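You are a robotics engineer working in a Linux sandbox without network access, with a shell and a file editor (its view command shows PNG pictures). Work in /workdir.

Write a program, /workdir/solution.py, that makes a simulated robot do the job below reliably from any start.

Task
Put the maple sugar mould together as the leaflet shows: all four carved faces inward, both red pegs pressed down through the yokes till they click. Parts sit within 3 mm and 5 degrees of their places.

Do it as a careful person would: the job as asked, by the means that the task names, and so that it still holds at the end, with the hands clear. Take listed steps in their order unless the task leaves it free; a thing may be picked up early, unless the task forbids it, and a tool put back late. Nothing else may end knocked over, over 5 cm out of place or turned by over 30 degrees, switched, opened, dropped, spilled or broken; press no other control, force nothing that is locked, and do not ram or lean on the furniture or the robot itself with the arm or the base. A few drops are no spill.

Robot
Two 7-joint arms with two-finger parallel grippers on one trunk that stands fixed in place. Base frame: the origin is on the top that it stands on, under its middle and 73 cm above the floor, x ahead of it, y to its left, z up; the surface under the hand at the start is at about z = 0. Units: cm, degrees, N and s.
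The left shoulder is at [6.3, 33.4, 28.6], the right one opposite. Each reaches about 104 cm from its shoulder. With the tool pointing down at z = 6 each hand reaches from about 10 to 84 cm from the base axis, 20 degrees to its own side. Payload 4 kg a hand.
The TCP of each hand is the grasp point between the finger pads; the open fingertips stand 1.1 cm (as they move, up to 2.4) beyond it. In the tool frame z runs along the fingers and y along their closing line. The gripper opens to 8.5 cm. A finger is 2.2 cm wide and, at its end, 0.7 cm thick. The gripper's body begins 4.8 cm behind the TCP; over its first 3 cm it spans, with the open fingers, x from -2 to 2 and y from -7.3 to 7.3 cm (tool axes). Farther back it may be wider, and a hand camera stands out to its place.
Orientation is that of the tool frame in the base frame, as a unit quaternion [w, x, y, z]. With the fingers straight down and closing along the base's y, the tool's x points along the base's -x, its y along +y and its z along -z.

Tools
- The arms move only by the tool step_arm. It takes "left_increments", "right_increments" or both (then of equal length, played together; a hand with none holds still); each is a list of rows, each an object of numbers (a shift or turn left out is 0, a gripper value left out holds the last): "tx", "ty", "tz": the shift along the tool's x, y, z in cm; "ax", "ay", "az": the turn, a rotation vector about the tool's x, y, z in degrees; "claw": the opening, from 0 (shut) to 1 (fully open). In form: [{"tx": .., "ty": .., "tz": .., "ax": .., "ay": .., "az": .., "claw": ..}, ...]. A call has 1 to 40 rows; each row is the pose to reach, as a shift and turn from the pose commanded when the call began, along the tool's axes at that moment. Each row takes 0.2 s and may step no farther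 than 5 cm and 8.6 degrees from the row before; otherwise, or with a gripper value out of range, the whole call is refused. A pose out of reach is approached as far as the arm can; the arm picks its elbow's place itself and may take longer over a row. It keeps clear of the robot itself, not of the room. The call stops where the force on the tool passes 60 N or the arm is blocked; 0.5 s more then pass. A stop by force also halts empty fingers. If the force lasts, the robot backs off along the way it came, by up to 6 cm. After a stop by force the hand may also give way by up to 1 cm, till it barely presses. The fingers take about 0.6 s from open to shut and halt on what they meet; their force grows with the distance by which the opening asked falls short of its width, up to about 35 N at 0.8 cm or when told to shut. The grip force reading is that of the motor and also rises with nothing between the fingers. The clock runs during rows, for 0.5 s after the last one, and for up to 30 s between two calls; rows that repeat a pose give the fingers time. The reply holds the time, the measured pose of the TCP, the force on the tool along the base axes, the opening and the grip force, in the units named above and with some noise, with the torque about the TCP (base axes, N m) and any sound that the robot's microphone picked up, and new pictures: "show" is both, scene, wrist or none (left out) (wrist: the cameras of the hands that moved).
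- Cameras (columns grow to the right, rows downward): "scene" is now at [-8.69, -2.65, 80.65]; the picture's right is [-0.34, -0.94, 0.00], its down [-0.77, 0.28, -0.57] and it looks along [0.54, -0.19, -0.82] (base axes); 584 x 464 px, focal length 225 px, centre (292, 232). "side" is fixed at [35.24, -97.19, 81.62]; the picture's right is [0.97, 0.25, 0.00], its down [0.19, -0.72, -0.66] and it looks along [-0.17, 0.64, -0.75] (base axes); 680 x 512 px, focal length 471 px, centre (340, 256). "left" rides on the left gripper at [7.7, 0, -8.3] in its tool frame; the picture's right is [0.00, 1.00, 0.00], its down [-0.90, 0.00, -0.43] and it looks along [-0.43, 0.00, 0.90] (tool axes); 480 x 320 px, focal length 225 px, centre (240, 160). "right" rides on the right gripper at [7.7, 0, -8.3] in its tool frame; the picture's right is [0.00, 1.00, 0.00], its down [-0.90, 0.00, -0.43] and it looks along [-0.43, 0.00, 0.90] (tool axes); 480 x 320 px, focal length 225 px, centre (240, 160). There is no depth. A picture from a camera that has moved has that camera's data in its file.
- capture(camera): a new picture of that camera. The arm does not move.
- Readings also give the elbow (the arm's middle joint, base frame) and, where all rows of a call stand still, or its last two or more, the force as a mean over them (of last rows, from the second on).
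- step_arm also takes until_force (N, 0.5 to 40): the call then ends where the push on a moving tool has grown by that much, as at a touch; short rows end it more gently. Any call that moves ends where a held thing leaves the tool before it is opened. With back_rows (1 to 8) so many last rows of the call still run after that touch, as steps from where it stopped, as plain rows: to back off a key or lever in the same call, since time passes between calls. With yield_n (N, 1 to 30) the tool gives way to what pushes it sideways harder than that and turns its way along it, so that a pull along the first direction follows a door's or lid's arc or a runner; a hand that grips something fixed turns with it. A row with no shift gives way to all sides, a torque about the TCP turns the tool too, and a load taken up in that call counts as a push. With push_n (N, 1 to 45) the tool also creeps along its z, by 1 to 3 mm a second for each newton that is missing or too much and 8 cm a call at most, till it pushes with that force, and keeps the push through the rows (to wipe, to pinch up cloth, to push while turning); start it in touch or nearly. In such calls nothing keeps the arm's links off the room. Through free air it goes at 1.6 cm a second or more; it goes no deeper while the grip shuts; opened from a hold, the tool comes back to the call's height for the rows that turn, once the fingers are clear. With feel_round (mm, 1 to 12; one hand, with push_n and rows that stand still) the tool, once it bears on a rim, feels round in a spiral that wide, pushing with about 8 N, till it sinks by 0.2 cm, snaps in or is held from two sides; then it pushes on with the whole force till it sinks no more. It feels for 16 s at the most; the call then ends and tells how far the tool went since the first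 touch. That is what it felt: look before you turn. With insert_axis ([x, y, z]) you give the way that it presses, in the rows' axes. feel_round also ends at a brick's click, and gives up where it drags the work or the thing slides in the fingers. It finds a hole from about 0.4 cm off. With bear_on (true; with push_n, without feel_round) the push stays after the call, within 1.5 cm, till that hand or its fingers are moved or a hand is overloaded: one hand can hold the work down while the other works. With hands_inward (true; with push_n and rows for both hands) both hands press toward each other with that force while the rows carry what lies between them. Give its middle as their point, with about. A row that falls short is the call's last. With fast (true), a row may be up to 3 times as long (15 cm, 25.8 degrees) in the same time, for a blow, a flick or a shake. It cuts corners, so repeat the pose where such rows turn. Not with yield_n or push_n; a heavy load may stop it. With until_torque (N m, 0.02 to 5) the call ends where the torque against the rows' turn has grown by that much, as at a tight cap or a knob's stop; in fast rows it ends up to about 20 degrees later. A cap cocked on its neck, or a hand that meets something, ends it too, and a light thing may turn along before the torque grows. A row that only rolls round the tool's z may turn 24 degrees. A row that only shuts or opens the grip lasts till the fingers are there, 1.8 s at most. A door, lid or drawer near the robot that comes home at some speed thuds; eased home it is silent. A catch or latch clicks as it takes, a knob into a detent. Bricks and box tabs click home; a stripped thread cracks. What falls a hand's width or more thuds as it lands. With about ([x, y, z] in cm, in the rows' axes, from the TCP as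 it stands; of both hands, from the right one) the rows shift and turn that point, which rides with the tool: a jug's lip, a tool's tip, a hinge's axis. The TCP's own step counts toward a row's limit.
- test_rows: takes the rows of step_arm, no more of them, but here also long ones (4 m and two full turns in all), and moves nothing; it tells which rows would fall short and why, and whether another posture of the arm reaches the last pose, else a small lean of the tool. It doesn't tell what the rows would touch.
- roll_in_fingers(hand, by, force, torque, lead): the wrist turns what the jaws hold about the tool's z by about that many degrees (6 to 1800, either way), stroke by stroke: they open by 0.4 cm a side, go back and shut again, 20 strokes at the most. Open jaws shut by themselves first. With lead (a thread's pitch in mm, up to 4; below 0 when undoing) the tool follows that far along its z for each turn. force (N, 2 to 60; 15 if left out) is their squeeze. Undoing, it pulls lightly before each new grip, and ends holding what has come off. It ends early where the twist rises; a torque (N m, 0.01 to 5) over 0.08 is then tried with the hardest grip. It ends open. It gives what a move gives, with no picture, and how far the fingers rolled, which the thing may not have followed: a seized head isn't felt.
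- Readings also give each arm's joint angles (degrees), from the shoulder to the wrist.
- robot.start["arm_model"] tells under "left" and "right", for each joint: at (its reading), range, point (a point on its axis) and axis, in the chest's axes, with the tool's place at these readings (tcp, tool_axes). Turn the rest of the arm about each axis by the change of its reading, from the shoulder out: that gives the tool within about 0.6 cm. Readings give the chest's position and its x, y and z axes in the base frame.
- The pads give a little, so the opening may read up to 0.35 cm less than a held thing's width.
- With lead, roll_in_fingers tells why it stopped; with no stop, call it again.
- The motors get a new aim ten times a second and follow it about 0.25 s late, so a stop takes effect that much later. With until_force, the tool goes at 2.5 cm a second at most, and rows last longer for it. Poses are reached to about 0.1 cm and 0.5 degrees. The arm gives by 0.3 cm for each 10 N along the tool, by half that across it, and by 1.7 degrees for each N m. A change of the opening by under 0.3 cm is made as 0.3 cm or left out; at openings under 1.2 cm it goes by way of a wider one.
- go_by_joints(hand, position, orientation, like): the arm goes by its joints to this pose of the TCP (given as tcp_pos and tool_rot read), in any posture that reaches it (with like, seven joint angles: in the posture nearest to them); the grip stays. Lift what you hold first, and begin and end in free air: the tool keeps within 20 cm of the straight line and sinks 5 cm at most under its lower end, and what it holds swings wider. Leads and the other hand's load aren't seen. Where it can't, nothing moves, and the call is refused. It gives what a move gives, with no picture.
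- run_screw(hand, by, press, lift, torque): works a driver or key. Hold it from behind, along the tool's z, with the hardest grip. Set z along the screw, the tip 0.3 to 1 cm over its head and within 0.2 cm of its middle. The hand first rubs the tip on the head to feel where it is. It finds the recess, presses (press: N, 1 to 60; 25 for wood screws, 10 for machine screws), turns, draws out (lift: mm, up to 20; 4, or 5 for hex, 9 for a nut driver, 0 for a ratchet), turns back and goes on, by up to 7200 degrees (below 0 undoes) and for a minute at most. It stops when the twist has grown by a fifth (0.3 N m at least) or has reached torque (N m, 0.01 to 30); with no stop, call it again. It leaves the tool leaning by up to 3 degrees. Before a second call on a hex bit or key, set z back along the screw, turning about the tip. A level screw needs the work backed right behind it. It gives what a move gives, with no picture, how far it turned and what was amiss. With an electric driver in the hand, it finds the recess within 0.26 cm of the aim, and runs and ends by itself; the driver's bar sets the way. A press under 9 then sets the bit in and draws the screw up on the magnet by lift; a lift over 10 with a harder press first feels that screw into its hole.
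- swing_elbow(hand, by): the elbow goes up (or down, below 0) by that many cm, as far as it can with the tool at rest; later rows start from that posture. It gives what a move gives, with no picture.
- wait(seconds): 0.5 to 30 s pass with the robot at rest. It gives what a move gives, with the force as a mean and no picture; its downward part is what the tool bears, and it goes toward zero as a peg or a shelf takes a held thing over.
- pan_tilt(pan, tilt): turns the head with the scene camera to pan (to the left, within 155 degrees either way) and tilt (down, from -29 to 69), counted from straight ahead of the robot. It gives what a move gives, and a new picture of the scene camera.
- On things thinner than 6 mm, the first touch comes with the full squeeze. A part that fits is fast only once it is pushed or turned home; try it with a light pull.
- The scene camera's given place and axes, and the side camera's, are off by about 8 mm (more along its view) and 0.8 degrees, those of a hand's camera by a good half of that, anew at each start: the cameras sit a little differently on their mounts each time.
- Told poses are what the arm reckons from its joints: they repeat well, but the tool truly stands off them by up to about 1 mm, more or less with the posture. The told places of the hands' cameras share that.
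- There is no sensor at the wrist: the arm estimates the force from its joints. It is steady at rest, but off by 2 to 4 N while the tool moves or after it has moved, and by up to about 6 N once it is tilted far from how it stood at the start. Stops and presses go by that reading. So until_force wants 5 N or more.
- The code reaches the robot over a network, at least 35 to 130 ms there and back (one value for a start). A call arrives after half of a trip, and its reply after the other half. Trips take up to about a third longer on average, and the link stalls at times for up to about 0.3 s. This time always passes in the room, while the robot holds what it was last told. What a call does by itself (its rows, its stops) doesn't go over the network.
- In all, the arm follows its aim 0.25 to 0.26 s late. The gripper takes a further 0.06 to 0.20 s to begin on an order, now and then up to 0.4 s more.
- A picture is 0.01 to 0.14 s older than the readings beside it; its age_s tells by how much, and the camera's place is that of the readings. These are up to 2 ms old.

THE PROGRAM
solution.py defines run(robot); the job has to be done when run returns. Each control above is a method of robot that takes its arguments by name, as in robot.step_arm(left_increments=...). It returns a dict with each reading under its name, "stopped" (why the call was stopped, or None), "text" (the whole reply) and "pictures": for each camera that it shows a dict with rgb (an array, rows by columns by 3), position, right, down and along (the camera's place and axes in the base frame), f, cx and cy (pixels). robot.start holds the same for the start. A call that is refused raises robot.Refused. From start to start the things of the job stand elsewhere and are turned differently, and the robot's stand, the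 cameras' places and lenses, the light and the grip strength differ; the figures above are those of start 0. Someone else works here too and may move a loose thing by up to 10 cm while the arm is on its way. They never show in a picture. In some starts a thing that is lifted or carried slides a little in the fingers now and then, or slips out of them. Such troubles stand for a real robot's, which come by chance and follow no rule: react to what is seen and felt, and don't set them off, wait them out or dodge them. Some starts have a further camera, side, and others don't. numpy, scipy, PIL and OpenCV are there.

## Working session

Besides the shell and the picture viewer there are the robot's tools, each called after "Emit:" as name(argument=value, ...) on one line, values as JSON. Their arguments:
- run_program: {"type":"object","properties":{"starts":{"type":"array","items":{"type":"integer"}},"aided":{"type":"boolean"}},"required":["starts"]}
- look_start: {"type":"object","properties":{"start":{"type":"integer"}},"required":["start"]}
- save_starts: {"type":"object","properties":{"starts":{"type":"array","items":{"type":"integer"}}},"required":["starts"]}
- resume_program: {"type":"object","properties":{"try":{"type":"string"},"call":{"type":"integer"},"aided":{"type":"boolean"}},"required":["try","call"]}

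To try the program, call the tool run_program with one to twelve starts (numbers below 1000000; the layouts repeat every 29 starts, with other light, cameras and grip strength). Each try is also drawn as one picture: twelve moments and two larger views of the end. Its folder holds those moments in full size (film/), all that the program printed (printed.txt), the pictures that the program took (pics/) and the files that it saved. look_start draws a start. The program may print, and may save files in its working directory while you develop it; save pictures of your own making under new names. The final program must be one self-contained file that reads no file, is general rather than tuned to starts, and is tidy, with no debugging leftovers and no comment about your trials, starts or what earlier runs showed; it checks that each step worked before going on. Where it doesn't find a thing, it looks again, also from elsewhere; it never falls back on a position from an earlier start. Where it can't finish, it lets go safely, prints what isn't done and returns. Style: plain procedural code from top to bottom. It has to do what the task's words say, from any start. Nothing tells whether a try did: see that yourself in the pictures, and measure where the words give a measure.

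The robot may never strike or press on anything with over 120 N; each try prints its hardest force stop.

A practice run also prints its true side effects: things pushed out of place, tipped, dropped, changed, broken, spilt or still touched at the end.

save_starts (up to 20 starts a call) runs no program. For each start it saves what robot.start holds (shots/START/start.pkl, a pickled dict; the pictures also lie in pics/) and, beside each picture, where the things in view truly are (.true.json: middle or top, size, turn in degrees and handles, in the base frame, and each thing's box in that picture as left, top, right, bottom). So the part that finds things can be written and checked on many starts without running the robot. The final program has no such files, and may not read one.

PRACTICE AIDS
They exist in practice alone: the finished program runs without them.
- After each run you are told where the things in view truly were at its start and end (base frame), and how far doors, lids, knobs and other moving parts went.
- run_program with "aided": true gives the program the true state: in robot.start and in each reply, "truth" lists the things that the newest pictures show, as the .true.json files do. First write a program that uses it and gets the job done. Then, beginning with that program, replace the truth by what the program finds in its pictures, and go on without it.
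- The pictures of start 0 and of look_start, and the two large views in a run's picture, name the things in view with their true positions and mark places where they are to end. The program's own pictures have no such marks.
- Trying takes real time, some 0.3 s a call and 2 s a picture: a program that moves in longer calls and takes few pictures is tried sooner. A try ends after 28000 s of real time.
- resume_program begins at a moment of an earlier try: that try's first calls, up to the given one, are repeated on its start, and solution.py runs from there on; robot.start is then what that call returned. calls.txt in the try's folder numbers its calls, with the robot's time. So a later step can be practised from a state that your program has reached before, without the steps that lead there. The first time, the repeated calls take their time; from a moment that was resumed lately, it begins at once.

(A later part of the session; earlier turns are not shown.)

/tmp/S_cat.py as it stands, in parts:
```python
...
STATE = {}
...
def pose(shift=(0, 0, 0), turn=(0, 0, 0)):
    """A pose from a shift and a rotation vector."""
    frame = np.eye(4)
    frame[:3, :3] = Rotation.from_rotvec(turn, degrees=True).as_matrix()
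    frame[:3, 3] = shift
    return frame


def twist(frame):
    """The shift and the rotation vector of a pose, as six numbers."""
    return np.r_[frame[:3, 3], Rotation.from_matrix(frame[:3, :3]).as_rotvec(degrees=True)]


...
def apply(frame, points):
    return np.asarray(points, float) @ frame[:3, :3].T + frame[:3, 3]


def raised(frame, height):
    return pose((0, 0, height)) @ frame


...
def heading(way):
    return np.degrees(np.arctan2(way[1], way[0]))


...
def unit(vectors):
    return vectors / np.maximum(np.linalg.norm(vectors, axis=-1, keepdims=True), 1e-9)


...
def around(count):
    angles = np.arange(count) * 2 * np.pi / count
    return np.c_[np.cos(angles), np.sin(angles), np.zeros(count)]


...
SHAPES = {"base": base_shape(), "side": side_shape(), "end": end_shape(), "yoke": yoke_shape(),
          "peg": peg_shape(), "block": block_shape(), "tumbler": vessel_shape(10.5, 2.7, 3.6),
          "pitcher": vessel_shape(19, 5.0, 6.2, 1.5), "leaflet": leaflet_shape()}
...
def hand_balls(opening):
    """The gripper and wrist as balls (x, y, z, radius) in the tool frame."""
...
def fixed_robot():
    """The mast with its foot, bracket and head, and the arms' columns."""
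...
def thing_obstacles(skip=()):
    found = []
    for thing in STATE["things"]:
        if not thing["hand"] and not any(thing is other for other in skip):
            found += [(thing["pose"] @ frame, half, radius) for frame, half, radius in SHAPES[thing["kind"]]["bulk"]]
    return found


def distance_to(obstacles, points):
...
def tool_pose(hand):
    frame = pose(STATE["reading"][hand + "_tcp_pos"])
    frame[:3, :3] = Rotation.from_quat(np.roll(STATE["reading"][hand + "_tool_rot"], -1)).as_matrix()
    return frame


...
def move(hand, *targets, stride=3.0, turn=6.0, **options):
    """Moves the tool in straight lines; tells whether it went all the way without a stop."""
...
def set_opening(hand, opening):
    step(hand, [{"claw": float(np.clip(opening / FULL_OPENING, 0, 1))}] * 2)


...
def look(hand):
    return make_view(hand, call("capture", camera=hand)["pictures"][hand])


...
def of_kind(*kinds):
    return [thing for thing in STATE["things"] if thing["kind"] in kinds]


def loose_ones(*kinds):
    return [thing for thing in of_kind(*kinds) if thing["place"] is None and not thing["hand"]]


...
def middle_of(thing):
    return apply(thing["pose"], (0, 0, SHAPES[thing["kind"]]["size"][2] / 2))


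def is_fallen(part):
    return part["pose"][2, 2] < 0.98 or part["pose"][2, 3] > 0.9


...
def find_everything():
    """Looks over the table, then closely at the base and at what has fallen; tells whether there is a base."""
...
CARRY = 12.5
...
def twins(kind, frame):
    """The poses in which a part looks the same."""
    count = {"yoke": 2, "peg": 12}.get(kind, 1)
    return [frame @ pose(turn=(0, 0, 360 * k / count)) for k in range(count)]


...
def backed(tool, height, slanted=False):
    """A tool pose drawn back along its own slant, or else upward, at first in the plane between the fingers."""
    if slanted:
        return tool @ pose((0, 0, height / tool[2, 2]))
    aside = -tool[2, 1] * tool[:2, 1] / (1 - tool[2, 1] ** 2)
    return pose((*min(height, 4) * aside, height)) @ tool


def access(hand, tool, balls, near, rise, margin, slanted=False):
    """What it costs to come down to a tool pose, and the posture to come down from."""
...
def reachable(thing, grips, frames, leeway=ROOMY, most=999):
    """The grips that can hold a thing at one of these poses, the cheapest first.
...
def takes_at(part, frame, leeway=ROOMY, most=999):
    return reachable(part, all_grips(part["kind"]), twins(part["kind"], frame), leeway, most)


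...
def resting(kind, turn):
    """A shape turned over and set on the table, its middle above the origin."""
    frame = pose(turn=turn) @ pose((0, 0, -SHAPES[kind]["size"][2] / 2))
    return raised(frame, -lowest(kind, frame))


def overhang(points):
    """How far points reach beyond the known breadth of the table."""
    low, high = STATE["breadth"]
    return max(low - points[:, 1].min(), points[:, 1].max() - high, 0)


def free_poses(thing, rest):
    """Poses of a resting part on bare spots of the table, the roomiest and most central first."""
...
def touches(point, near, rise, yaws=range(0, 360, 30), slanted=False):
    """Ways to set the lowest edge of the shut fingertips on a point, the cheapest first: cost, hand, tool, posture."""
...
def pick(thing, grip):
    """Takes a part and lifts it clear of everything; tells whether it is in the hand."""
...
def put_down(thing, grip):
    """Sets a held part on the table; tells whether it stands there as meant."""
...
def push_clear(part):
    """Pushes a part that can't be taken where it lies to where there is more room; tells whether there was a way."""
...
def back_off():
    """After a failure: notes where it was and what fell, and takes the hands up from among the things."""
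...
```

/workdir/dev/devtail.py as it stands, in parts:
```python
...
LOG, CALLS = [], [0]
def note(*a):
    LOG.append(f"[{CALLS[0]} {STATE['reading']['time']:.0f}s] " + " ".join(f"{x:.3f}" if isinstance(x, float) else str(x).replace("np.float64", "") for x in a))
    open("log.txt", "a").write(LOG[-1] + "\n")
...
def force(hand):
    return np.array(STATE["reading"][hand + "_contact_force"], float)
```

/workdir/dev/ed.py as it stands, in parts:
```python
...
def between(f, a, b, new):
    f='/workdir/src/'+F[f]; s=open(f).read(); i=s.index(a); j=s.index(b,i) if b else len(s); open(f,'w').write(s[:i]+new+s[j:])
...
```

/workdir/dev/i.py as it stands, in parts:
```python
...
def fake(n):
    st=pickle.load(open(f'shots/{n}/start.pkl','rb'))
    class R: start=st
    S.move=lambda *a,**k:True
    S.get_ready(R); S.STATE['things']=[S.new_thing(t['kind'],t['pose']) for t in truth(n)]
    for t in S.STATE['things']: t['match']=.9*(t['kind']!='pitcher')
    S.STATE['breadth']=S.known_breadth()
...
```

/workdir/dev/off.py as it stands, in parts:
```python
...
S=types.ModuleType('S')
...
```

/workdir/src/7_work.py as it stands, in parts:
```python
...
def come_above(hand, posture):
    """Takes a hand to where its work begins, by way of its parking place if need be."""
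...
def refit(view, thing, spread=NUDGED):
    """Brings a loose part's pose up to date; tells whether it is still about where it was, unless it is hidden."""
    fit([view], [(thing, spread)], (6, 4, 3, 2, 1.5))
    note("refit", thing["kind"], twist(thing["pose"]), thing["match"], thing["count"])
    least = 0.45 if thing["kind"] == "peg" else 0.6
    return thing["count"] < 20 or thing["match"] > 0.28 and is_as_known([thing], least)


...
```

```bash
cd /workdir; sed -n 1,270p src/6_plan.py; cat dev/drops.py; cat dev/build.sh
```

```text
# ---------------------------------------------------------------- planning a move

# Where the pads may take each part: a point, the part's axis along which the fingers close, and a cost.
HOLDS = {"side": [((0, 0, 4.6), 1, 0), ((0, 0, 2), 1, 30)]
         + [((s * x, 0, 4.6), 1, cost) for s in (1, -1) for x, cost in ((2.6, 25), (8.2, 80))]
         + [((x, s * y, 3.3), 2, cost + 10 * abs(x)) for s in (1, -1) for x in (0, 2.8, -2.8)
            for y, cost in ((0.3, 0), (0.7, 10))],
         "end": [((0, 0, 5.7), 1, 0), ((0, 0, 4), 1, 20), ((0, 0, 1.5), 1, 40), ((2, 0, 4), 1, 40), ((-2, 0, 4), 1, 40)]
         + [((0, s * y, z), 0, cost + more) for s in (1, -1) for z, more in ((3.6, 0), (1.2, 40))
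            for y, cost in ((0.35, 0), (0.75, 10))],
         "yoke": [((s * x, 0, z), 1, cost) for s in (1, -1)
                  for x, z, cost in ((5.45, 1.5, 0), (5.65, 1.5, 15), (4.3, 2.8, 20))]
         + [((0, 0, 1.5), 1, 0), ((0, 0, 1.5), 2, 0), ((0, 0.45, 1.5), 2, 10), ((0, -0.45, 1.5), 2, 10)]
         + [((s * 5.8, 0, 1.5), axis, 60) for s in (1, -1) for axis in (1, 2)],
         "peg": [((0, 0, HEAD), 1, 0), ((0.45, 0, HEAD), 1, 10), ((-0.45, 0, HEAD), 1, 10)]
         + [((s * 0.35, 0, z), 1, 60) for s in (1, -1) for z in (5, 2)]}
# The turns from upright in which a part may be set down to be taken anew, the most useful first.
STAGED = {"side": [(0, 0, 0), (0, 90, 0), (0, -90, 0), (90, 0, 0), (-90, 0, 0)],
          "end": [(0, 0, 0), (0, 90, 0), (0, -90, 0), (90, 0, 0), (-90, 0, 0)],
          "yoke": [(0, 0, 0), (0, 90, 0), (0, -90, 0), (90, 0, 0), (-90, 0, 0)], "peg": [(0, 85.5, 0)]}
CARRY = 12.5
# How much wider than a part the fingers open, and how far the hand keeps from other things; below 0 it may brush them.
ROOMY, SNUG, BRUSHING = (1.6, 0.3), (0.7, 0.08), (0.8, -0.6)


@functools.cache
def all_grips(kind):
    """Ways to hold a part: a hand, the tool's pose in the part's frame, the part's width there, and a cost."""
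    found = []
    for (point, axis, cost), angle, flip in itertools.product(HOLDS[kind], range(-180, 180, 15), (0, 180)):
        thickness = SHAFT if kind == "peg" and point[2] < HEAD else SHAPES[kind]["size"][axis]
        across = pose(turn=((0, 0, 90), (0, 0, 0), (90, 0, 0))[axis])
        tool = pose(point) @ across @ pose(turn=(0, angle, 0)) @ pointing_down((0, 0, fingertip(thickness) - 0.7), flip)
        if tool_clearance(tool, hand_balls(thickness + 1), SHAPES[kind]["bulk"])[0] > 0.3:
            found += [{"hand": hand, "tool": tool, "width": thickness, "cost": cost, "stops": []} for hand in HANDS]
    return found


def present_grip(part):
    return {"hand": part["hand"], "tool": inverse(part["held"]), "width": part["width"], "cost": 0, "stops": []}


def twins(kind, frame):
    """The poses in which a part looks the same."""
    count = {"yoke": 2, "peg": 12}.get(kind, 1)
    return [frame @ pose(turn=(0, 0, 360 * k / count)) for k in range(count)]


def lean_cost(tool):
    """A hand should point down, with its fingers closing about level."""
    lean = np.degrees(np.arccos(np.clip(-tool[2, 2], -1, 1)))
    return 0.7 * lean + 8 * (lean > 5) + 100 * abs(tool[2, 1]) if lean < 66 and abs(tool[2, 1]) < 0.76 else np.inf


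def lowest(kind, frame):
    return apply(frame, SHAPES[kind]["skin"])[:, 2].min()


def backed(tool, height, slanted=False):
    """A tool pose drawn back along its own slant, or else upward, at first in the plane between the fingers."""
    if slanted:
        return tool @ pose((0, 0, height / tool[2, 2]))
    aside = -tool[2, 1] * tool[:2, 1] / (1 - tool[2, 1] ** 2)
    return pose((*min(height, 4) * aside, height)) @ tool


def access(hand, tool, balls, near, rise, margin, slanted=False):
    """What it costs to come down to a tool pose, and the posture to come down from."""
    far = STATE["bounds"][hand]
    line = [backed(tool, rise * share, slanted) for share in np.linspace(0, 1, 9) ** 2]
    room = tool_clearance(line, balls, near).min()
    if room < margin or tool_clearance(line, balls, far).min() < 0.5:
        return np.inf, None
    postures, costs = postures_for(hand, tool), 0
    for stop in (line[0], line[5], line[7], line[8]):
        if not len(postures):
            return np.inf, None
        postures, fine = follow(hand, postures, stop, 5)
        fine &= within_range(hand, postures) & (arm_clearance(hand, postures, balls, near + far) > 1)
        postures, costs = postures[fine], np.maximum(costs, strain(hand, postures))[fine]
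    if not len(postures):
        return np.inf, None
    gaps = np.reshape([gap(tool, failed) for other, failed in STATE["shunned"] if other == hand], (-1, 2))
    if (gaps < (1, 5)).all(axis=1).sum() > 1:
        return np.inf, None
    failures = 25 * (gaps < (1, 5)).all(axis=1).sum() + 15 * (gaps[:, 0] < 5).sum()
    return costs.min() + 40 * max(0, margin + 0.7 - room) + failures, postures[costs.argmin()]


def reachable(thing, grips, frames, leeway=ROOMY, most=999):
    """The grips that can hold a thing at one of these poses, the cheapest first.

    Each gets one more stop: the thing's pose there, the posture above it, how far above that is, and the opening.
    """
    near, table = thing_obstacles([thing]), surroundings()[:1]
    heights = apply(frames[0], SHAPES[thing["kind"]]["skin"])[:, 2]
    rise = max(6.5, CARRY - heights.min(), np.ptp(heights) - 2)
    play, margin = leeway
    leans = [[lean_cost(frame @ grip["tool"]) for frame in frames] for grip in grips]
    found = []
    for grip, costs in sorted(zip(grips, leans), key=lambda pair: pair[0]["cost"] + min(pair[1])):
        best = np.inf, None
        for frame, lean in zip(frames, costs):
            tool = frame @ grip["tool"]
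            if lean + 10 < best[0] and tool_clearance(tool, hand_balls(grip["width"]), table)[0] > 0.1:
                cost, posture = access(grip["hand"], tool, hand_balls(grip["width"] + play), near, rise, margin)
                if lean + cost < best[0]:
                    best = lean + cost, (frame, posture, rise, grip["width"] + play)
        if best[1]:
            found.append(dict(grip, cost=grip["cost"] + best[0], stops=grip["stops"] + [best[1]]))
        if len(found) >= most:
            break
    return sorted(found, key=lambda grip: grip["cost"])


def takes_at(part, frame, leeway=ROOMY, most=999):
    return reachable(part, all_grips(part["kind"]), twins(part["kind"], frame), leeway, most)


def goals(kind, place):
    """The poses at which a part is let go in a place of the mould."""
    return twins(kind, raised(base_pose() @ place, PROUD * (kind == "peg")))


def resting(kind, turn):
    """A shape turned over and set on the table, its middle above the origin."""
    frame = pose(turn=turn) @ pose((0, 0, -SHAPES[kind]["size"][2] / 2))
    return raised(frame, -lowest(kind, frame))


def overhang(points):
    """How far points reach beyond the known breadth of the table."""
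    low, high = STATE["breadth"]
    return max(low - points[:, 1].min(), points[:, 1].max() - high, 0)


def free_poses(thing, rest):
    """Poses of a resting part on bare spots of the table, the roomiest and most central first."""
    spots = grid((20, 26, 32, 38), [y for y in range(-48, 49, 6) if not overhang(grid([0], (y - 4, y + 4)))], [0])
    obstacles = thing_obstacles([thing]) + fixed_robot()
    room = distance_to(obstacles, spots + [0, 0, 1])
    chosen = []
    for spot in spots[np.argsort(0.1 * np.linalg.norm(spots - [30, 0, 0], axis=1) - np.minimum(room, 13))]:
        if len(chosen) < 10 and all(np.linalg.norm(spot - other) > 9 for other in chosen):
            chosen.append(spot)
    frames = [pose(spot, (0, 0, yaw)) @ rest for spot in chosen for yaw in range(0, 360, 30)]
    skins = [apply(frame, SHAPES[thing["kind"]]["skin"]) for frame in frames]
    return [frame for frame, skin in zip(frames, skins)
            if distance_to(obstacles, skin).min() > 2.5 and not overhang(skin)]


def move_by_stage(thing, takes, places):
    """A move to a free spot from which the part can be taken to the mould, at once or by way of one more spot."""
    kind = thing["kind"]
    gives = [grip for place in places for grip in reachable(thing, all_grips(kind), goals(kind, place), SNUG)]
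    for is_last in (False, True):
        useful = []
        for turn in STAGED[kind]:
            options = []
            for frame in free_poses(thing, resting(kind, turn)):
                for second in reachable(thing, gives, twins(kind, frame), most=2)[:1]:
                    useful.append(frame)
                    options += [(first["cost"] + second["cost"], first)
                                for first in reachable(thing, takes, twins(kind, frame), most=2)[:1]]
                if len(options) >= 12:
                    break
            if options:
                return min(options, key=lambda option: option[0])[1]
        if is_last or not useful:
            return None
        gives = reachable(thing, all_grips(kind), useful[::len(useful) // 40 + 1])


def move_anywhere(thing):
    """A move that sets a held part down on any free spot."""
    for turn in STAGED[thing["kind"]]:
        for frame in free_poses(thing, resting(thing["kind"], turn)):
            for grip in reachable(thing, [present_grip(thing)], twins(thing["kind"], frame)):
                return grip
    return None


def plan_move(kind, parts, leeway):
    """The next move for one of these parts: the part, the grip with its stops, and the place or None for a free spot.

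    A part that has twice failed to go in is set down, to be taken anew.
    """
    places = free_places(kind)
    takes = [[present_grip(part)] if part["hand"] else takes_at(part, part["pose"], leeway) for part in parts]
    direct = {(i, j): grip for i, j in itertools.product(range(len(parts)), range(len(places)))
              if parts[i]["kind"] == kind and parts[i]["misses"] < 2
              for grip in reachable(parts[i], takes[i], goals(kind, places[j]), SNUG, 8)[:1]}
    if direct:
        i, j = min(direct, key=lambda pair: 1.1 * direct[pair]["cost"]
                   + direct.get((1 - pair[0], 1 - pair[1]), {"cost": 400})["cost"])
        return parts[i], direct[i, j], places[j]
    for part, grips in zip(parts, takes):
        grip = grips and move_by_stage(part, grips, free_places(part["kind"])) or part["hand"] and move_anywhere(part)
        if grip:
            return part, grip, None
    return None


def touches(point, near, rise, yaws=range(0, 360, 30), slanted=False):
    """Ways to set the lowest edge of the shut fingertips on a point, the cheapest first: cost, hand, tool, posture."""
    options = []
    for tilt, yaw, hand in itertools.product((0, 15, -15, 30, -30, 45, -45), yaws, HANDS):
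        tool = pointing_down(point, yaw, tilt) @ pose((-1.0 * np.sign(tilt), 0, -fingertip(0)))
        cost, posture = access(hand, tool, hand_balls(0), near, rise, 0.2, slanted)
        if posture is not None:
            options.append((cost + lean_cost(tool) + 0.05 * np.abs(posture - joints(hand)).sum(), hand, tool, posture))
    return sorted(options, key=lambda option: option[0])


def is_in_mould(points):
    """Tells whether any of these points lies well inside the wood of the mould."""
    return any(is_inside(apply(inverse(part["pose"]), points), SHAPES[part["kind"]]["solids"], 0.25).any()
               for part in of_kind("base") + placed_parts())


def plan_push(part):
    """A straight push that takes a part away from what hems it in, from behind it or else bearing on its top.

    Gives the hand, its first pose, the posture above that, the shift, whether it bears on the top,
    and whether it has to come and go on a slant, as under the rim of a vessel.
    """
    form, centre = SHAPES[part["kind"]], middle_of(part)
    skin, near = apply(part["pose"], form["skin"]), thing_obstacles([part]) + fixed_robot()
    room, shifts = distance_to(near, skin).min(), []
    for way, length in itertools.product(around(24), (5, 9, 13)):
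        swept = skin + np.linspace(0, length, 20)[:, None, None] * way
        rooms = distance_to(near, swept).min(axis=1)
        x, y, _ = centre + length * way
        is_on_table = 4 < x < 44 and overhang(swept[-1]) <= overhang(skin)
        is_new = all(np.hypot(x - old[0], y - old[1]) > 3 for old in STATE["cramped"])
        if is_on_table and is_new and rooms.min() > min(room, 0.3) - 0.3 and not is_in_mould(swept.reshape(-1, 3)):
            skew = np.abs(way @ part["pose"][:3, :3]).max()
            shifts.append((min(rooms[-1], 7) - 0.15 * length + 4 * skew - 0.05 * np.hypot(x - 28, y / 2), way, length))
    tops = []
    for share in (0, 0.2, -0.2, 0.4, -0.4):
        column = centre + share * form["size"].max() * part["pose"][:3, form["size"].argmax()] \
            + grid([0], [0], np.arange(10, -1, -0.1))
        tops += list(column[is_inside(apply(inverse(part["pose"]), column), form["solids"])][:1])
    shifts = [(not takes_at(part, pose(length * way) @ part["pose"], most=1), way, length)
              for _, way, length in sorted(shifts, key=lambda each: -each[0])[:25]]
    choices = sorted(itertools.product((False, True), (False, True), shifts), key=lambda each: each[2][0])
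    for slanted, on_top, (_, way, length) in choices:
        lane = skin[np.abs(np.cross(way, skin - centre)[:, 2]) < 1.3]
        behind = centre + (((lane - centre) @ way).min() - 1.9) * way
        behind[2] = max(lane[:, 2].min(), 0) + 0.4
        yaws, shift = heading(way) + np.arange(0, 360, 90), (length + 0.9) * way
        for start in tops if on_top else [behind]:
            for _, hand, tool, posture in touches(start, near if on_top else thing_obstacles(), CARRY, yaws, slanted):
                line = [pose(share * shift) @ tool for share in np.linspace(0, 1, 8)[1:]]
                if all(access(hand, stop, hand_balls(0), near, CARRY, 0.2, slanted)[0] < np.inf for stop in line):
                    return hand, tool, posture, shift, on_top, slanted
    return None


# ---- dev only: lets parts fall on purpose, to practise the recovery
STOP_AFTER = 16
FATE, DROPPED = {}, []
_move, _gbj, _pick, _law = move, go_by_joints, pick, look_at_work
def pick(thing, grip):
    if "rng" not in FATE: FATE["rng"] = np.random.default_rng(int(abs(STATE["robot"].start["left_tcp_pos"][0]) * 1000) + SALT)
    r = FATE["rng"]; FATE["how"] = None
    if r.random() < CHANCE[thing["kind"]] and DROPPED.count(thing["kind"]) < 1:
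        FATE.update(how=r.choice(["lift", "travel", "above"], p=WHERE), z=(thing["pose"] @ grip["tool"])[2, 3] + r.uniform(4, 12), share=r.random() ** 0.6, n=r.integers(1, 4))
    return _pick(thing, grip)
def drop(hand):
    r = FATE["rng"]; part = held_parts()[0]; DROPPED.append(part["kind"]); how = FATE["how"]; FATE["how"] = None
    tilt = dict(ax=float(np.clip(r.normal(0, 3), -2.9, 2.9)), ay=float(np.clip(r.normal(0, 3), -2.9, 2.9)))
    if how == "above": tilt = {k: v * 0.3 for k, v in tilt.items()}
    step(hand, [tilt, {k: 2 * v for k, v in tilt.items()}])
    note("DROP left the tool", how, part["kind"], tool_pose(hand)[:3, 3])
    step(hand, [{"claw": min(1, (width(hand) + 1.5) / 8.5)}] * 5); step(hand, [{"claw": 0}] * 3)
def move(hand, *targets, **k):
    if FATE.get("how") == "lift" and is_holding(hand) and targets[-1][2, 3] > FATE["z"]:
        _move(hand, raised(targets[-1], FATE["z"] - targets[-1][2, 3]), **k); drop(hand); return False
    return _move(hand, *targets, **k)
def go_by_joints(hand, posture, splits=2):
    if FATE.get("how") == "travel" and is_holding(hand) and splits == 2:
        _gbj(hand, joints(hand) + FATE["share"] * (posture - joints(hand)), 1); drop(hand); return False
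    return _gbj(hand, posture, splits)
def look_at_work(thing, *a, **k):
    if FATE.get("how") == "above":
        FATE["n"] -= 1
        if FATE["n"] == 0: drop(thing["hand"])
    return _law(thing, *a, **k)
_ns = next_step
def next_step():
    global STOP_AFTER
    if STATE["reading"]["time"] > 3300: STOP_AFTER = -1; print("TIME CAP"); return False
    return _ns()
SALT, CHANCE, WHERE = 3, dict(side=0.25, end=0.35, yoke=0.35, peg=0.45), [0.2, 0.45, 0.35]
#!/bin/bash
cd /workdir; cat src/*.py dev/devtail.py "$@" > solution.py; python3 -c "import solution"
```

```bash
cd /workdir/dev; cat > /tmp/e1.py <<'EOF'
from ed import *
between(7, '    hand, tool, posture, shift, on_top = plan\n', '\n\n# ---------------------------------------------------------------- putting a part in its place', '''    hand, tool, posture, shift, on_top, slanted = plan
    note("PUSH", hand, twist(tool), shift, on_top, slanted)
    STATE["trying"] = [(hand, tool)]
    STATE["cramped"].append(middle_of(part))
    set_opening(hand, 0)
    if not (come_above(hand, posture) and refit(look(hand), part)):
        return True
    height = tool_pose(hand)[2, 3]
    if move(hand, backed(tool, 1, slanted), stride=0.6, until_force=8):
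        touched = not move(hand, backed(tool, -0.6 * on_top, slanted), stride=0.15, until_force=6)
        if touched == on_top:
            start = raised(tool_pose(hand), -0.3 * on_top)
            move(hand, start, pose(shift) @ start, stride=0.4, until_force=15 + 10 * on_top)
            note("pushed", tool_pose(hand)[:3, 3] - tool[:3, 3], force(hand))
            move(hand, pose(-0.5 * unit(shift) + [0, 0, on_top]) @ tool_pose(hand))
    move(hand, backed(tool_pose(hand), height - tool_pose(hand)[2, 3], slanted), stride=1.5)
    return True
''')
EOF
cat ed.py; PYTHONPATH=. python3 /tmp/e1.py; cd ..; sed -n 144,172p src/7_work.py; grep -n "def next_step" -A22 src/7_work.py; cat /tmp/c299.py; cat dev/tight.py; cat dev/devtail.py
```

```text
def sub(f, a, b, n=1):
    f='/workdir/src/'+F[f]; s=open(f).read(); assert s.count(a)>=1,(f,a); s=s.replace(a,b) if n==0 else s.replace(a,b,n); open(f,'w').write(s)
def between(f, a, b, new):
    f='/workdir/src/'+F[f]; s=open(f).read(); i=s.index(a); j=s.index(b,i) if b else len(s); open(f,'w').write(s[:i]+new+s[j:])
F={1:'1_head.py',2:'2_shapes.py',3:'3_arm.py',4:'4_vision.py',5:'5_look.py',6:'6_plan.py',7:'7_work.py'}


def push_clear(part):
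    """Pushes a part that can't be taken where it lies to where there is more room; tells whether there was a way."""
    plan = plan_push(part)
    if not plan:
        return False
    hand, tool, posture, shift, on_top, slanted = plan
    note("PUSH", hand, twist(tool), shift, on_top, slanted)
    STATE["trying"] = [(hand, tool)]
    STATE["cramped"].append(middle_of(part))
    set_opening(hand, 0)
    if not (come_above(hand, posture) and refit(look(hand), part)):
        return True
    height = tool_pose(hand)[2, 3]
    if move(hand, backed(tool, 1, slanted), stride=0.6, until_force=8):
        touched = not move(hand, backed(tool, -0.6 * on_top, slanted), stride=0.15, until_force=6)
        if touched == on_top:
            start = raised(tool_pose(hand), -0.3 * on_top)
            move(hand, start, pose(shift) @ start, stride=0.4, until_force=15 + 10 * on_top)
            note("pushed", tool_pose(hand)[:3, 3] - tool[:3, 3], force(hand))
            move(hand, pose(-0.5 * unit(shift) + [0, 0, on_top]) @ tool_pose(hand))
    move(hand, backed(tool_pose(hand), height - tool_pose(hand)[2, 3], slanted), stride=1.5)
    return True


# ---------------------------------------------------------------- putting a part in its place

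# How high above its place a part first has to fit between the others.
324:def next_step():
325-    """Does the next thing that the mould needs; tells whether that went as meant."""
326-    for peg in placed_parts():
327-        if peg["kind"] == "peg" and not peg["clicked"] and not held_parts():
328-            press(peg)
329-            if peg["place"] is not None:
330-                return peg["clicked"]
331-    kind = next(kind for kind in PLACES if free_places(kind))
332-    for part in loose_ones(kind):
333-        if not part["faced"]:
334-            find_carving(part)
335-    fallen = [part for part in loose_ones(*PLACES) if is_fallen(part) and (part["kind"] == kind or is_on_mould(part))]
336-    fallen.sort(key=lambda part: -middle_of(part)[2])
337-    for parts in [held_parts()] if held_parts() else [[part] for part in fallen] + [loose_ones(kind)]:
338-        plan = plan_move(kind, parts, ROOMY)
339-        if not plan and any(push_clear(part) for part in parts if not part["hand"]):
340-            return False
341-        if not plan: note("NO PLAN", kind)
342-        plan = plan or plan_move(kind, parts, BRUSHING)
343-        if plan:
344-            break
345-    else:
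346-        return False
import sys;sys.path.insert(0,'/workdir/dev')
from i import *
from tight import chain
def setup(flip=90,dp=(0,0)):
    fake(299)
    base=S.of_kind('base')[0]; base['pose']=S.pose((16.3,-14.9,0),(0,0,13))
    for k in ('side','end'):
        for t,pl in zip(S.of_kind(k),S.PLACES[k]): t['place']=pl; t['pose']=S.base_pose()@pl
    y0,y1=S.of_kind('yoke'); y0['place']=S.PLACES['yoke'][0]; y0['pose']=S.base_pose()@y0['place']
    y1['pose']=S.pose((38.4,-23.6,0),(0,0,120))@S.resting('yoke',(flip,0,0))
    p=S.of_kind('pitcher')[0]; p['pose']=S.pose((*dp,0))@p['pose']
    return y1
if __name__=='__main__':
  for flip in (90,-90):
    t=setup(flip); t0=time.time()
    print([(x['kind'],x['pose'][:2,3].round(1)) for x in S.of_kind('pitcher','tumbler','leaflet','block')])
    print('room',S.distance_to(S.thing_obstacles([t]),S.apply(t['pose'],S.SHAPES['yoke']['skin'])).min())
    print('takes',len(S.takes_at(t,t['pose'],S.ROOMY)),len(S.takes_at(t,t['pose'],S.BRUSHING)),time.time()-t0)
    print(flip,chain(t),time.time()-t0)
# tight.py from to : planner on parts that lie close against something
import sys;sys.path.insert(0,'/workdir/dev')
from i import *
NEAR=['pitcher','pitcher','tumbler','pitcher','leaflet','base','mast','column','block']
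def setup(seed):
    rng=np.random.default_rng(seed); kind=list(S.PLACES)[seed%4]; what=NEAR[seed%len(NEAR)]; n=int(rng.integers(29))
    fake(n)
    for k in S.PLACES:
        if k==kind: break
        for t,pl in zip(S.of_kind(k),S.PLACES[k]): t['place']=pl; t['pose']=S.base_pose()@pl
    t=S.of_kind(kind)[rng.integers(2)]
    turn={'side':[(90,0,0),(-90,0,0),(0,0,0)],'end':[(90,0,0),(-90,0,0),(90,0,0),(-90,0,0),(0,90,0)],'yoke':[(90,0,0),(90,0,0),(180,0,0),(0,0,0)],'peg':[(0,85.5,0)]}[kind]
    turn=turn[rng.integers(len(turn))]
    if what=='mast': obs=S.fixed_robot()[:2]
    elif what=='column': obs=[S.fixed_robot()[6 if kind!='side' else 4]]
    else: obs=S.thing_obstacles([x for x in S.STATE['things'] if x['kind']!=what])
    allobs=S.thing_obstacles([t])+S.fixed_robot(); xmax=S.of_kind('pitcher')[0]['pose'][0,3]-2
    for _ in range(20000):
        c=np.r_[rng.uniform(4,xmax),rng.uniform(*S.STATE['breadth']),0]
        f=S.pose(c,(0,0,rng.uniform(0,360)))@S.resting(kind,turn); skin=S.apply(f,S.SHAPES[kind]['skin'])
        if S.distance_to(obs,skin).min()<1.5 and S.distance_to(allobs,skin).min()>0.05 and not S.overhang(skin): break
    t['pose']=f; return t,turn,what,n
def chain(t):
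    out=[]; kind=t['kind']
    for _ in range(7):
        p=S.plan_move(kind,[t],S.ROOMY)
        if not p:
            t0=time.time(); q=S.plan_push(t)
            if not q:
                p=S.plan_move(kind,[t],S.BRUSHING); out.append(f'nopush({time.time()-t0:.0f}s)')
                if not p: return out+['STUCK']
            else:
                S.STATE['cramped'].append(S.middle_of(t))
                out.append(f'{"drag" if q[4] else "push"}{q[0][0]}{np.linalg.norm(q[3]):.0f}{"/" if len(q)>5 and q[5] else ""}({time.time()-t0:.0f}s)'); t['pose']=S.pose(q[3]-0.9*S.unit(q[3]))@t['pose']; continue
        _,g,pl=p; t['pose']=g['stops'][-1][0]
        out.append(g['hand'][0].upper()+('*' if pl is None else ''))
        if pl is not None or t['pose'][2,2]>.9: return out
    return out+['LOOP']
if __name__=='__main__':
  for seed in (eval(sys.argv[1])):
    t,turn,what,n=setup(seed); t0=time.time(); c=S.middle_of(t)[:2].round()
    print(seed,n,t['kind'],what,turn[:2],c,' '.join(chain(t)),f'{time.time()-t0:.0f}s',flush=True)


# ---- dev only
import pickle, time, copy
np.set_printoptions(precision=3, suppress=True, linewidth=200)
LOG, CALLS = [], [0]
def note(*a):
    LOG.append(f"[{CALLS[0]} {STATE['reading']['time']:.0f}s] " + " ".join(f"{x:.3f}" if isinstance(x, float) else str(x).replace("np.float64", "") for x in a))
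    open("log.txt", "a").write(LOG[-1] + "\n")
_call, _look, _run = call, look, run
def snapshot():
    return copy.deepcopy({k: v for k, v in STATE.items() if k not in ("robot", "reading")})
def call(control, **k):
    pickle.dump(snapshot(), STATES); STATES.flush()
    try:
        r = _call(control, **k)
    except STATE["robot"].Refused as e:
        CALLS[0] += 1; note("REFUSED", control, str(e)[:150], *([joints(k["hand"]), np.array(k["like"])] if "like" in k else [])); raise
    CALLS[0] += 1
    if control == "capture":
        pickle.dump((CALLS[0], k["camera"], r["pictures"][k["camera"]], {a: b for a, b in STATE["reading"].items() if a not in ("pictures", "truth")} | {"truth": r.get("truth")}, snapshot()), PICS); PICS.flush()
    else:
        if r["stopped"]: note("STOP", control, r["stopped"][:120])
        for line in r["text"].split("\n"):
            if "sound" in line or "heard" in line or "out of reach" in line: note("SOUND", line[:160])
    return r
def run(robot):
    global PICS, STATES
    PICS, STATES = open("pics.pkl", "wb"), open("states.pkl", "wb")
    t0 = time.process_time()
    _run(robot)
    note("cpu", time.process_time() - t0)
STOP_AFTER = 12
def force(hand):
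    return np.array(STATE["reading"][hand + "_contact_force"], float)
```

```bash
cd /workdir; grep -n "def thing_obstacles" -B3 -A28 src/*.py; grep -n "pitcher" src/*.py | head -30; grep -n "^def move" -A32 src/*.py | head -60
```

```text
src/3_arm.py-161-    return [(frame, half + [0, 0, 0.5], radius + 0.5) for frame, half, radius in found]
src/3_arm.py-162-
src/3_arm.py-163-
src/3_arm.py:164:def thing_obstacles(skip=()):
src/3_arm.py-165-    found = []
src/3_arm.py-166-    for thing in STATE["things"]:
src/3_arm.py-167-        if not thing["hand"] and not any(thing is other for other in skip):
src/3_arm.py-168-            found += [(thing["pose"] @ frame, half, radius) for frame, half, radius in SHAPES[thing["kind"]]["bulk"]]
src/3_arm.py-169-    return found
src/3_arm.py-170-
src/3_arm.py-171-
src/3_arm.py-172-def distance_to(obstacles, points):
src/3_arm.py-173-    nearest = np.full(points.shape[:-1], 99.0)
src/3_arm.py-174-    for frame, half, radius in obstacles:
src/3_arm.py-175-        out = np.abs((points - frame[:3, 3]) @ frame[:3, :3]) - half
src/3_arm.py-176-        flat = np.hypot(np.maximum(out[..., 0], 0), np.maximum(out[..., 1], 0)) \
src/3_arm.py-177-            + np.minimum(np.maximum(out[..., 0], out[..., 1]), 0) - radius
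src/3_arm.py-178-        nearest = np.minimum(nearest, np.hypot(np.maximum(flat, 0), np.maximum(out[..., 2], 0))
src/3_arm.py-179-                             + np.minimum(np.maximum(flat, out[..., 2]), 0))
src/3_arm.py-180-    return nearest
src/3_arm.py-181-
src/3_arm.py-182-
src/3_arm.py-183-def tool_clearance(tools, balls, obstacles):
src/3_arm.py-184-    """The least distance from balls that ride on the tool to the obstacles, for each tool pose."""
src/3_arm.py-185-    tools = np.reshape(tools, (-1, 4, 4))
src/3_arm.py-186-    points = balls[:, :3] @ tools[:, :3, :3].transpose(0, 2, 1) + tools[:, None, :3, 3]
src/3_arm.py-187-    return (distance_to(obstacles, points) - balls[:, 3]).min(axis=1)
src/3_arm.py-188-
src/3_arm.py-189-
src/3_arm.py-190-def surroundings():
src/3_arm.py-191-    """The table, and the bounds that keep the arms off the walls ahead and to the left."""
src/3_arm.py-192-    slab = np.array([200.0, 200.0, 50.0])
src/2_shapes.py:149:          "pitcher": vessel_shape(19, 5.0, 6.2, 1.5), "leaflet": leaflet_shape()}
src/4_vision.py:160:    others = [other for other in STATE["things"] if other is not thing and other["kind"] != "pitcher"]
src/4_vision.py:305:    if kind not in ("pitcher", "leaflet"):
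src/5_look.py:11:BYSTANDERS = {"tumbler": 3, "pitcher": 1, "leaflet": 1}
src/5_look.py:302:    bystanders = thing_obstacles(of_kind("base", "pitcher", *LOOSE))
src/5_look.py:337:        if again["count"] <= SEEN or again["match"] > (0.15 if thing["kind"] == "pitcher" else 0.4):
src/3_arm.py:276:def move(hand, *targets, stride=3.0, turn=6.0, **options):
src/3_arm.py-277-    """Moves the tool in straight lines; tells whether it went all the way without a stop."""
src/3_arm.py-278-    rows = rows_through(hand, targets, stride, turn)
src/3_arm.py-279-    if len(rows) > 40:
src/3_arm.py-280-        return move(hand, *targets, stride=min(stride * 1.3, 4.9), turn=min(turn * 1.3, 8.5), **options)
src/3_arm.py-281-    reply = step(hand, rows, **options)
src/3_arm.py-282-    return not reply["stopped"] and "out of reach" not in reply["text"]
src/3_arm.py-283-
src/3_arm.py-284-
src/3_arm.py-285-def set_opening(hand, opening):
src/3_arm.py-286-    step(hand, [{"claw": float(np.clip(opening / FULL_OPENING, 0, 1))}] * 2)
src/3_arm.py-287-
src/3_arm.py-288-
src/3_arm.py-289-def joint_line(first, second):
src/3_arm.py-290-    return np.linspace(first, second, int(np.abs(second - first) @ LEVERS / 2.5) + 2)
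src/3_arm.py-291-
src/3_arm.py-292-
src/3_arm.py-293-def route(hand, goal):
src/3_arm.py-294-    """Postures that lead to the goal along straight lines of the joints; empty if there is no way.
src/3_arm.py-295-
src/3_arm.py-296-    Two trees of such lines grow from the start and from the goal till they meet.
src/3_arm.py-297-    """
src/3_arm.py-298-    balls, obstacles, ends = carried_balls(hand), all_obstacles(hand), np.array([joints(hand), goal])
src/3_arm.py-299-    room = clearance(hand, ends, balls, obstacles)
src/3_arm.py-300-
src/3_arm.py-301-    def advance(first, second):
src/3_arm.py-302-        line = joint_line(first, second)
src/3_arm.py-303-        needed = np.minimum(2.5, (room - 0.3 + 0.05 * np.abs(line[:, None] - ends).max(axis=2)).min(axis=1))
src/3_arm.py-304-        blocked = np.flatnonzero(clearance(hand, line, balls, obstacles) < needed)
src/3_arm.py-305-        return (line[max(blocked[0] - 2, 0)], False) if len(blocked) else (second, True)
src/3_arm.py-306-
src/3_arm.py-307-    if advance(*ends)[1]:
src/3_arm.py-308-        return [goal]
--
src/6_plan.py:154:def move_by_stage(thing, takes, places):
src/6_plan.py-155-    """A move to a free spot from which the part can be taken to the mould, at once or by way of one more spot."""
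src/6_plan.py-156-    kind = thing["kind"]
src/6_plan.py-157-    gives = [grip for place in places for grip in reachable(thing, all_grips(kind), goals(kind, place), SNUG)]
src/6_plan.py-158-    for is_last in (False, True):
src/6_plan.py-159-        useful = []
src/6_plan.py-160-        for turn in STAGED[kind]:
src/6_plan.py-161-            options = []
src/6_plan.py-162-            for frame in free_poses(thing, resting(kind, turn)):
src/6_plan.py-163-                for second in reachable(thing, gives, twins(kind, frame), most=2)[:1]:
src/6_plan.py-164-                    useful.append(frame)
src/6_plan.py-165-                    options += [(first["cost"] + second["cost"], first)
src/6_plan.py-166-                                for first in reachable(thing, takes, twins(kind, frame), most=2)[:1]]
src/6_plan.py-167-                if len(options) >= 12:
src/6_plan.py-168-                    break
src/6_plan.py-169-            if options:
src/6_plan.py-170-                return min(options, key=lambda option: option[0])[1]
src/6_plan.py-171-        if is_last or not useful:
src/6_plan.py-172-            return None
src/6_plan.py-173-        gives = reachable(thing, all_grips(kind), useful[::len(useful) // 40 + 1])
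src/6_plan.py-174-
src/6_plan.py-175-
src/6_plan.py:176:def move_anywhere(thing):
src/6_plan.py-177-    """A move that sets a held part down on any free spot."""
src/6_plan.py-178-    for turn in STAGED[thing["kind"]]:
src/6_plan.py-179-        for frame in free_poses(thing, resting(thing["kind"], turn)):
```

```bash
cd /workdir; cat > dev/cram.py <<'EOF'


# ---- dev only: lays a part tight against the pitcher, to practise getting it clear
def plan_cram(part, turn, gap_wanted):
    kind = part["kind"]; pitcher = of_kind("pitcher")[0]["pose"][:3, 3] * [1, 1, 0]
    rest = resting(kind, turn); takes = takes_at(part, part["pose"])
    near = thing_obstacles([part]) + fixed_robot()
    others = thing_obstacles([part] + of_kind("pitcher")) + fixed_robot()
    only = thing_obstacles([t for t in STATE["things"] if t["kind"] != "pitcher"])
    for way in sorted(around(24), key=lambda w: w[0]):
        if way[0] > 0.1: break
        for length in (5, 7):
            frames = [pose(pitcher + d * way, (0, 0, heading(way) + 90)) @ rest for d in np.arange(5, 16, 0.1)]
            end = next(f for f in frames if distance_to(only, apply(f, SHAPES[kind]["skin"])).min() > gap_wanted)
            frame = pose(length * way) @ end
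            skin = apply(frame, SHAPES[kind]["skin"])
            swept = skin - np.linspace(0, length, 10)[:, None, None] * way
            if distance_to(others, swept).min() < 1.0 or overhang(skin): continue
            grips = reachable(part, takes, twins(kind, frame), most=3)
            if not grips: continue
            centre = skin.mean(axis=0)
            behind = centre + (((skin - centre) @ way).max() + 1.9) * way; behind[2] = 0.4
            shift = -(length + 0.9) * way
            for _, hand, tool, posture in touches(behind, near, CARRY, heading(way) + np.arange(0, 360, 90), True):
                line = [pose(share * shift) @ tool for share in np.linspace(0, 1, 8)[1:]]
                if all(access(hand, stop, hand_balls(0), near, CARRY, 0.2, True)[0] < np.inf for stop in line):
                    return grips[0], (hand, tool, posture, shift, False, True), end
    return None
def work():
    global plan_push
    if not (find_everything() or find_everything()): print("not found"); return
    for part, turn in [(p, (90, 0, 0)) for p in of_kind("yoke")]:
        plan = plan_cram(part, turn, 0.9)
        if plan: break
    else:
        print("no cram"); return
    grip, push, end = plan
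    STATE["trying"] = []
    if not (pick(part, grip) and put_down(part, grip)): print("not laid"); return
    real = plan_push; plan_push = lambda part: push
    push_clear(part); back_off(); plan_push = real; STATE["cramped"].clear(); STATE["shunned"].clear()
    for _ in range(5):
        STATE["trying"] = []
        if not find_everything(): continue
        part = min(loose_ones("yoke"), key=lambda p: -is_fallen(p))
        room = distance_to(thing_obstacles([part]), apply(part["pose"], SHAPES["yoke"]["skin"])).min()
        takes = takes_at(part, part["pose"])
        print("at", middle_of(part), "room", room, "takes", len(takes)); note("CRAM", middle_of(part), room, len(takes))
        if takes: return
        if not push_clear(part): print("no push"); return
        print([l for l in LOG if "PUSH" in l][-1])
        back_off()
def run(robot, _r=run):
    _r(robot)
EOF
dev/build.sh dev/cram.py; cat dev/i.py; cat > /tmp/cr.py <<'EOF'
import sys;sys.path.insert(0,'/workdir/dev')
from i import *
for n in eval(sys.argv[1]):
    fake(n); t0=time.time()
    for part in S.of_kind('yoke'):
        p=S.plan_cram(part,(90,0,0),0.9)
        if p: break
    if p:
        part['pose']=p[2]
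        print(n,'ok',p[2][:2,3].round(),len(S.takes_at(part,part['pose'])),round(time.time()-t0),flush=True)
    else: print(n,'none',round(time.time()-t0),flush=True)
EOF
export OMP_NUM_THREADS=1; (timeout 500 python3 /tmp/cr.py "range(0,29,2)" > /tmp/cr0.txt 2>&1 &  timeout 500 python3 /tmp/cr.py "range(1,29,2)" > /tmp/cr1.txt 2>&1; wait); cat /tmp/cr0.txt /tmp/cr1.txt
```

```text
import sys;sys.path.insert(0,'dev')
from off import *
def fake(n):
    st=pickle.load(open(f'shots/{n}/start.pkl','rb'))
    class R: start=st
    S.move=lambda *a,**k:True
    S.get_ready(R); S.STATE['things']=[S.new_thing(t['kind'],t['pose']) for t in truth(n)]
    for t in S.STATE['things']: t['match']=.9*(t['kind']!='pitcher')
    S.STATE['breadth']=S.known_breadth()
def solve():
    out=[]
    for _ in range(16):
        kinds=[k for k in S.PLACES if S.free_places(k) and S.loose_ones(k)]
        if not kinds: break
        kind=kinds[0]; p=S.plan_move(kind,S.loose_ones(kind),S.ROOMY)
        if not p:
            out.append(kind+'-NONE'); t=S.loose_ones(kind)[0]; t['place']=S.free_places(kind)[0]; t['pose']=S.base_pose()@t['place']; continue
        t,g,pl=p; tilt=[round(np.degrees(np.arccos(np.clip(-(s[0]@g['tool'])[2,2],-1,1)))) for s in g['stops']]
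        out.append(f"{kind[0]}{g['hand'][0].upper()}{g['cost']:.0f}"+(f"/{tilt[0]},{tilt[1]}" if max(tilt) else '')+('*' if pl is None else ''))
        t['pose']=g['stops'][-1][0]; t['place']=pl
    return out
if __name__=='__main__':
  for n in map(int,sys.argv[1:]):
    fake(n);t0=time.time(); out=solve()
    print(n,np.round(S.STATE['breadth']),' '.join(out),f'{time.time()-t0:.0f}s',flush=True)
Traceback (most recent call last):
  File "/tmp/cr.py", line 6, in <module>
    p=S.plan_cram(part,(90,0,0),0.9)
      ^^^^^^^^^^^
AttributeError: module 'S' has no attribute 'plan_cram'
Traceback (most recent call last):
  File "/tmp/cr.py", line 6, in <module>
    p=S.plan_cram(part,(90,0,0),0.9)
      ^^^^^^^^^^^
AttributeError: module 'S' has no attribute 'plan_cram'
```

```bash
cd /workdir; cat dev/off.py | head -20; sed -i 's/^for n in eval/exec(open("dev\/cram.py").read(), S.__dict__)\nfor n in eval/' /tmp/cr.py; export OMP_NUM_THREADS=1; (timeout 400 python3 /tmp/cr.py "range(0,29,2)" > /tmp/cr0.txt 2>&1 &  timeout 400 python3 /tmp/cr.py "range(1,29,2)" > /tmp/cr1.txt 2>&1; wait); cat /tmp/cr0.txt /tmp/cr1.txt
```

```text
import pickle,numpy as np,sys,glob,json,cv2,time,types
np.set_printoptions(precision=3,suppress=True,linewidth=170)
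S=types.ModuleType('S')
import os
src=''.join(open(f).read() for f in sorted(glob.glob('/workdir/src/*.py')))
open('/tmp/S_cat.py','w').write(src);cv2.setNumThreads(1)
S.note=lambda *a:print(*a) if os.environ.get("V") else None
S.force=lambda hand:0
exec(compile(src,'/tmp/S_cat.py','exec'),S.__dict__)
KIND={'mould base':'base','mould side':'side','mould end':'end','notched yoke':'yoke','locking peg':'peg','peg block':'block','plastic tumbler':'tumbler','water pitcher':'pitcher','leaflet':'leaflet'}
def truth(n):
    out={}
    for f in glob.glob(f'/workdir/shots/{n%29}/pics/*.true.json'):
        for t in json.load(open(f))['things']:
            if t['name'] in KIND: out[(t['name'],tuple(t['centre']))]=t
    return [thing_of(t) for t in out.values()]
def thing_of(t):
    k=KIND[t['name']]
    return dict(kind=k,hand=None,held=None,pose=S.pose((*t['centre'][:2],t['foot_top_z'][0]),(0,0,t['yaw']+(90 if k=='yoke' else 0)))@S.pose((2.45*(k=='pitcher'),0,0)))
def load(n):
0 none 12
2 none 10
4 none 11
6 none 9
8 none 10
10 none 9
12 none 11
14 none 11
16 none 15
18 none 12
20 none 14
22 none 12
24 none 9
26 none 11
28 none 6
1 none 8
3 none 8
5 none 6
7 none 9
9 none 11
11 none 9
13 none 7
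15 none 9
17 none 11
19 none 14
21 none 9
23 none 6
25 none 9
27 none 10
```

```bash
cd /workdir; python3 - <<'EOF'
s=open('dev/cram.py').read()
s=s.replace('or overhang(skin): continue','or overhang(skin): WHY.append("o"); continue').replace('if not grips: continue','if not grips: WHY.append("g"); continue\n            WHY.append("t")').replace('def plan_cram','WHY = []\ndef plan_cram')
open('dev/cram.py','w').write(s)
s=open('/tmp/cr.py').read()
s=s.replace("else: print(n,'none',","else: print(n,'none',''.join(S.WHY),").replace("fake(n);","fake(n); S.WHY.clear();")
open('/tmp/cr.py','w').write(s)
EOF
export OMP_NUM_THREADS=1; timeout 400 python3 /tmp/cr.py "range(0,6)"; grep -n "def vessel_shape" -A16 src/2_shapes.py; grep -n "def around" -A4 src/*.py
```

```text
0 none ggggggggggggooggoooogggoooggggggggggggooggoooogggooo 15
1 none ooooooooooggooggoooogggoooooooooooooggooggoooogggooo 6
2 none gggggggggggggoggoooogggooogggggggggggggoggoooogggooo 10
3 none ggggggggggggooggoooogggoooggggggggggggooggoooogggooo 6
4 none ooooooooooooooggoooogggoooooooooooooooooggoooogggooo 9
5 none ggggggggggggooggoooogggoooggggggggggggooggoooogggooo 7
128:def vessel_shape(height, foot, rim, spout=0.0):
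129-    bulk = [(pose((0, 0, height * (low + high) / 2)), np.array([0, 0, height * (high - low) / 2]),
130-             foot + (rim - foot) * high + more) for low, high, more in ((0, 0.3, 0), (0.3, 0.7, 0), (0.7, 1, spout))]
131-    edges = ring((0, 0, height), rim) + ring((0, 0, 0), foot)
132-    return shape((2 * rim, 2 * rim, height), edges, [], [(0, height, foot, rim)], bulk, 0.5)
133-
134-
135-def leaflet_shape():
136-    """A sheet that faces its own -y and leans back on a stand; its dark plan of the mould helps to find it."""
137-    lean, length = pose((0, -9.6, 0.2), (-30, 0, 0)), 30.3
138-    edges = loop(apply(lean, [(-21, 0, 0), (21, 0, 0), (21, 0, length), (-21, 0, length)]))
139-    edges += 3 * loop(apply(lean, [(5.8, 0, 3.1), (19.5, 0, 3.1), (19.5, 0, 10.2), (5.8, 0, 10.2)]))
140-    front = -lean[:3, 1]
141-    wedge = np.r_[box((-21, 21), (-9.6, 5.6), (-1, 26.5)), [[*front, front @ lean[:3, 3]]]]
142-    bulk = [(lean @ pose((0, 5, length / 2)), np.array([21, 5, length / 2]), 0),
143-            (pose((0, 5, 10)), np.array([21.0, 5, 10]), 0)]
144-    return shape((42, 19.3, 26.5), edges, [wedge], bulk=bulk, spacing=1.0)
src/2_shapes.py:18:def around(count):
src/2_shapes.py-19-    angles = np.arange(count) * 2 * np.pi / count
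src/2_shapes.py-20-    return np.c_[np.cos(angles), np.sin(angles), np.zeros(count)]
src/2_shapes.py-21-
src/2_shapes.py-22-
```

```bash
cd /workdir; python3 - <<'EOF'
s=open('dev/cram.py').read()
s=s.replace('for length in (5, 7):','for length in (6, 8, 10, 12):')
s=s.replace('''    for part, turn in [(p, (90, 0, 0)) for p in of_kind("yoke")]:
        plan = plan_cram(part, turn, 0.9)
        if plan: break
    else:
        print("no cram"); return
    grip, push, end = plan
    STATE["trying"] = []
''','''    found = plan_both()
    if not found: print("no cram"); return
    part, first, plan = found
    STATE["trying"] = []
    if not (pick(part, first) and put_down(part, first)): print("not laid first"); return
    plan = plan_cram(part, (90, 0, 0), 0.9)
    if not plan: print("no cram now"); return
    grip, push, end = plan
''')
s=s.replace('def work():','''def plan_both():
    for part in of_kind("yoke"):
        was = part["pose"]; takes = takes_at(part, was); tried = 0
        for frame in free_poses(part, resting("yoke", (90, 0, 0))):
            part["pose"] = was
            firsts = reachable(part, takes, twins("yoke", frame), most=2)
            if not firsts: continue
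            part["pose"] = firsts[0]["stops"][-1][0]
            plan = plan_cram(part, (90, 0, 0), 0.9); part["pose"] = was; tried += 1
            if plan: return part, firsts[0], plan
            if tried > 1: break
        part["pose"] = was
def work():''')
open('dev/cram.py','w').write(s)
open('/tmp/cr.py','w').write('''import sys;sys.path.insert(0,'/workdir/dev')
from i import *
exec(open("dev/cram.py").read(), S.__dict__)
for n in eval(sys.argv[1]):
    fake(n); t0=time.time(); S.WHY.clear()
    r=S.plan_both()
    if r:
        part,_,p=r
        part['pose']=p[2]
        print(n,'ok',p[2][:2,3].round(),len(S.takes_at(part,part['pose'])),round(time.time()-t0),flush=True)
    else: print(n,'none',''.join(S.WHY)[:60],round(time.time()-t0),flush=True)
''')
EOF
export OMP_NUM_THREADS=1; (timeout 240 python3 /tmp/cr.py "range(0,29,2)" > /tmp/cr0.txt 2>&1 &  timeout 240 python3 /tmp/cr.py "range(1,29,2)" > /tmp/cr1.txt 2>&1; wait); cat /tmp/cr0.txt /tmp/cr1.txt
```

```text
0 none  13
2 none  10
4 none  10
6 none  13
8 none  11
10 none  13
12 none  15
14 none  15
16 none  15
18 none  11
20 none  15
22 none  15
24 none  10
26 none  11
28 none  7
1 none  6
3 none  7
5 none  9
7 none  11
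9 none  8
11 none  12
13 none  7
15 none  9
17 none  11
19 none  8
21 none  6
23 none  4
25 none  8
27 none  11
```

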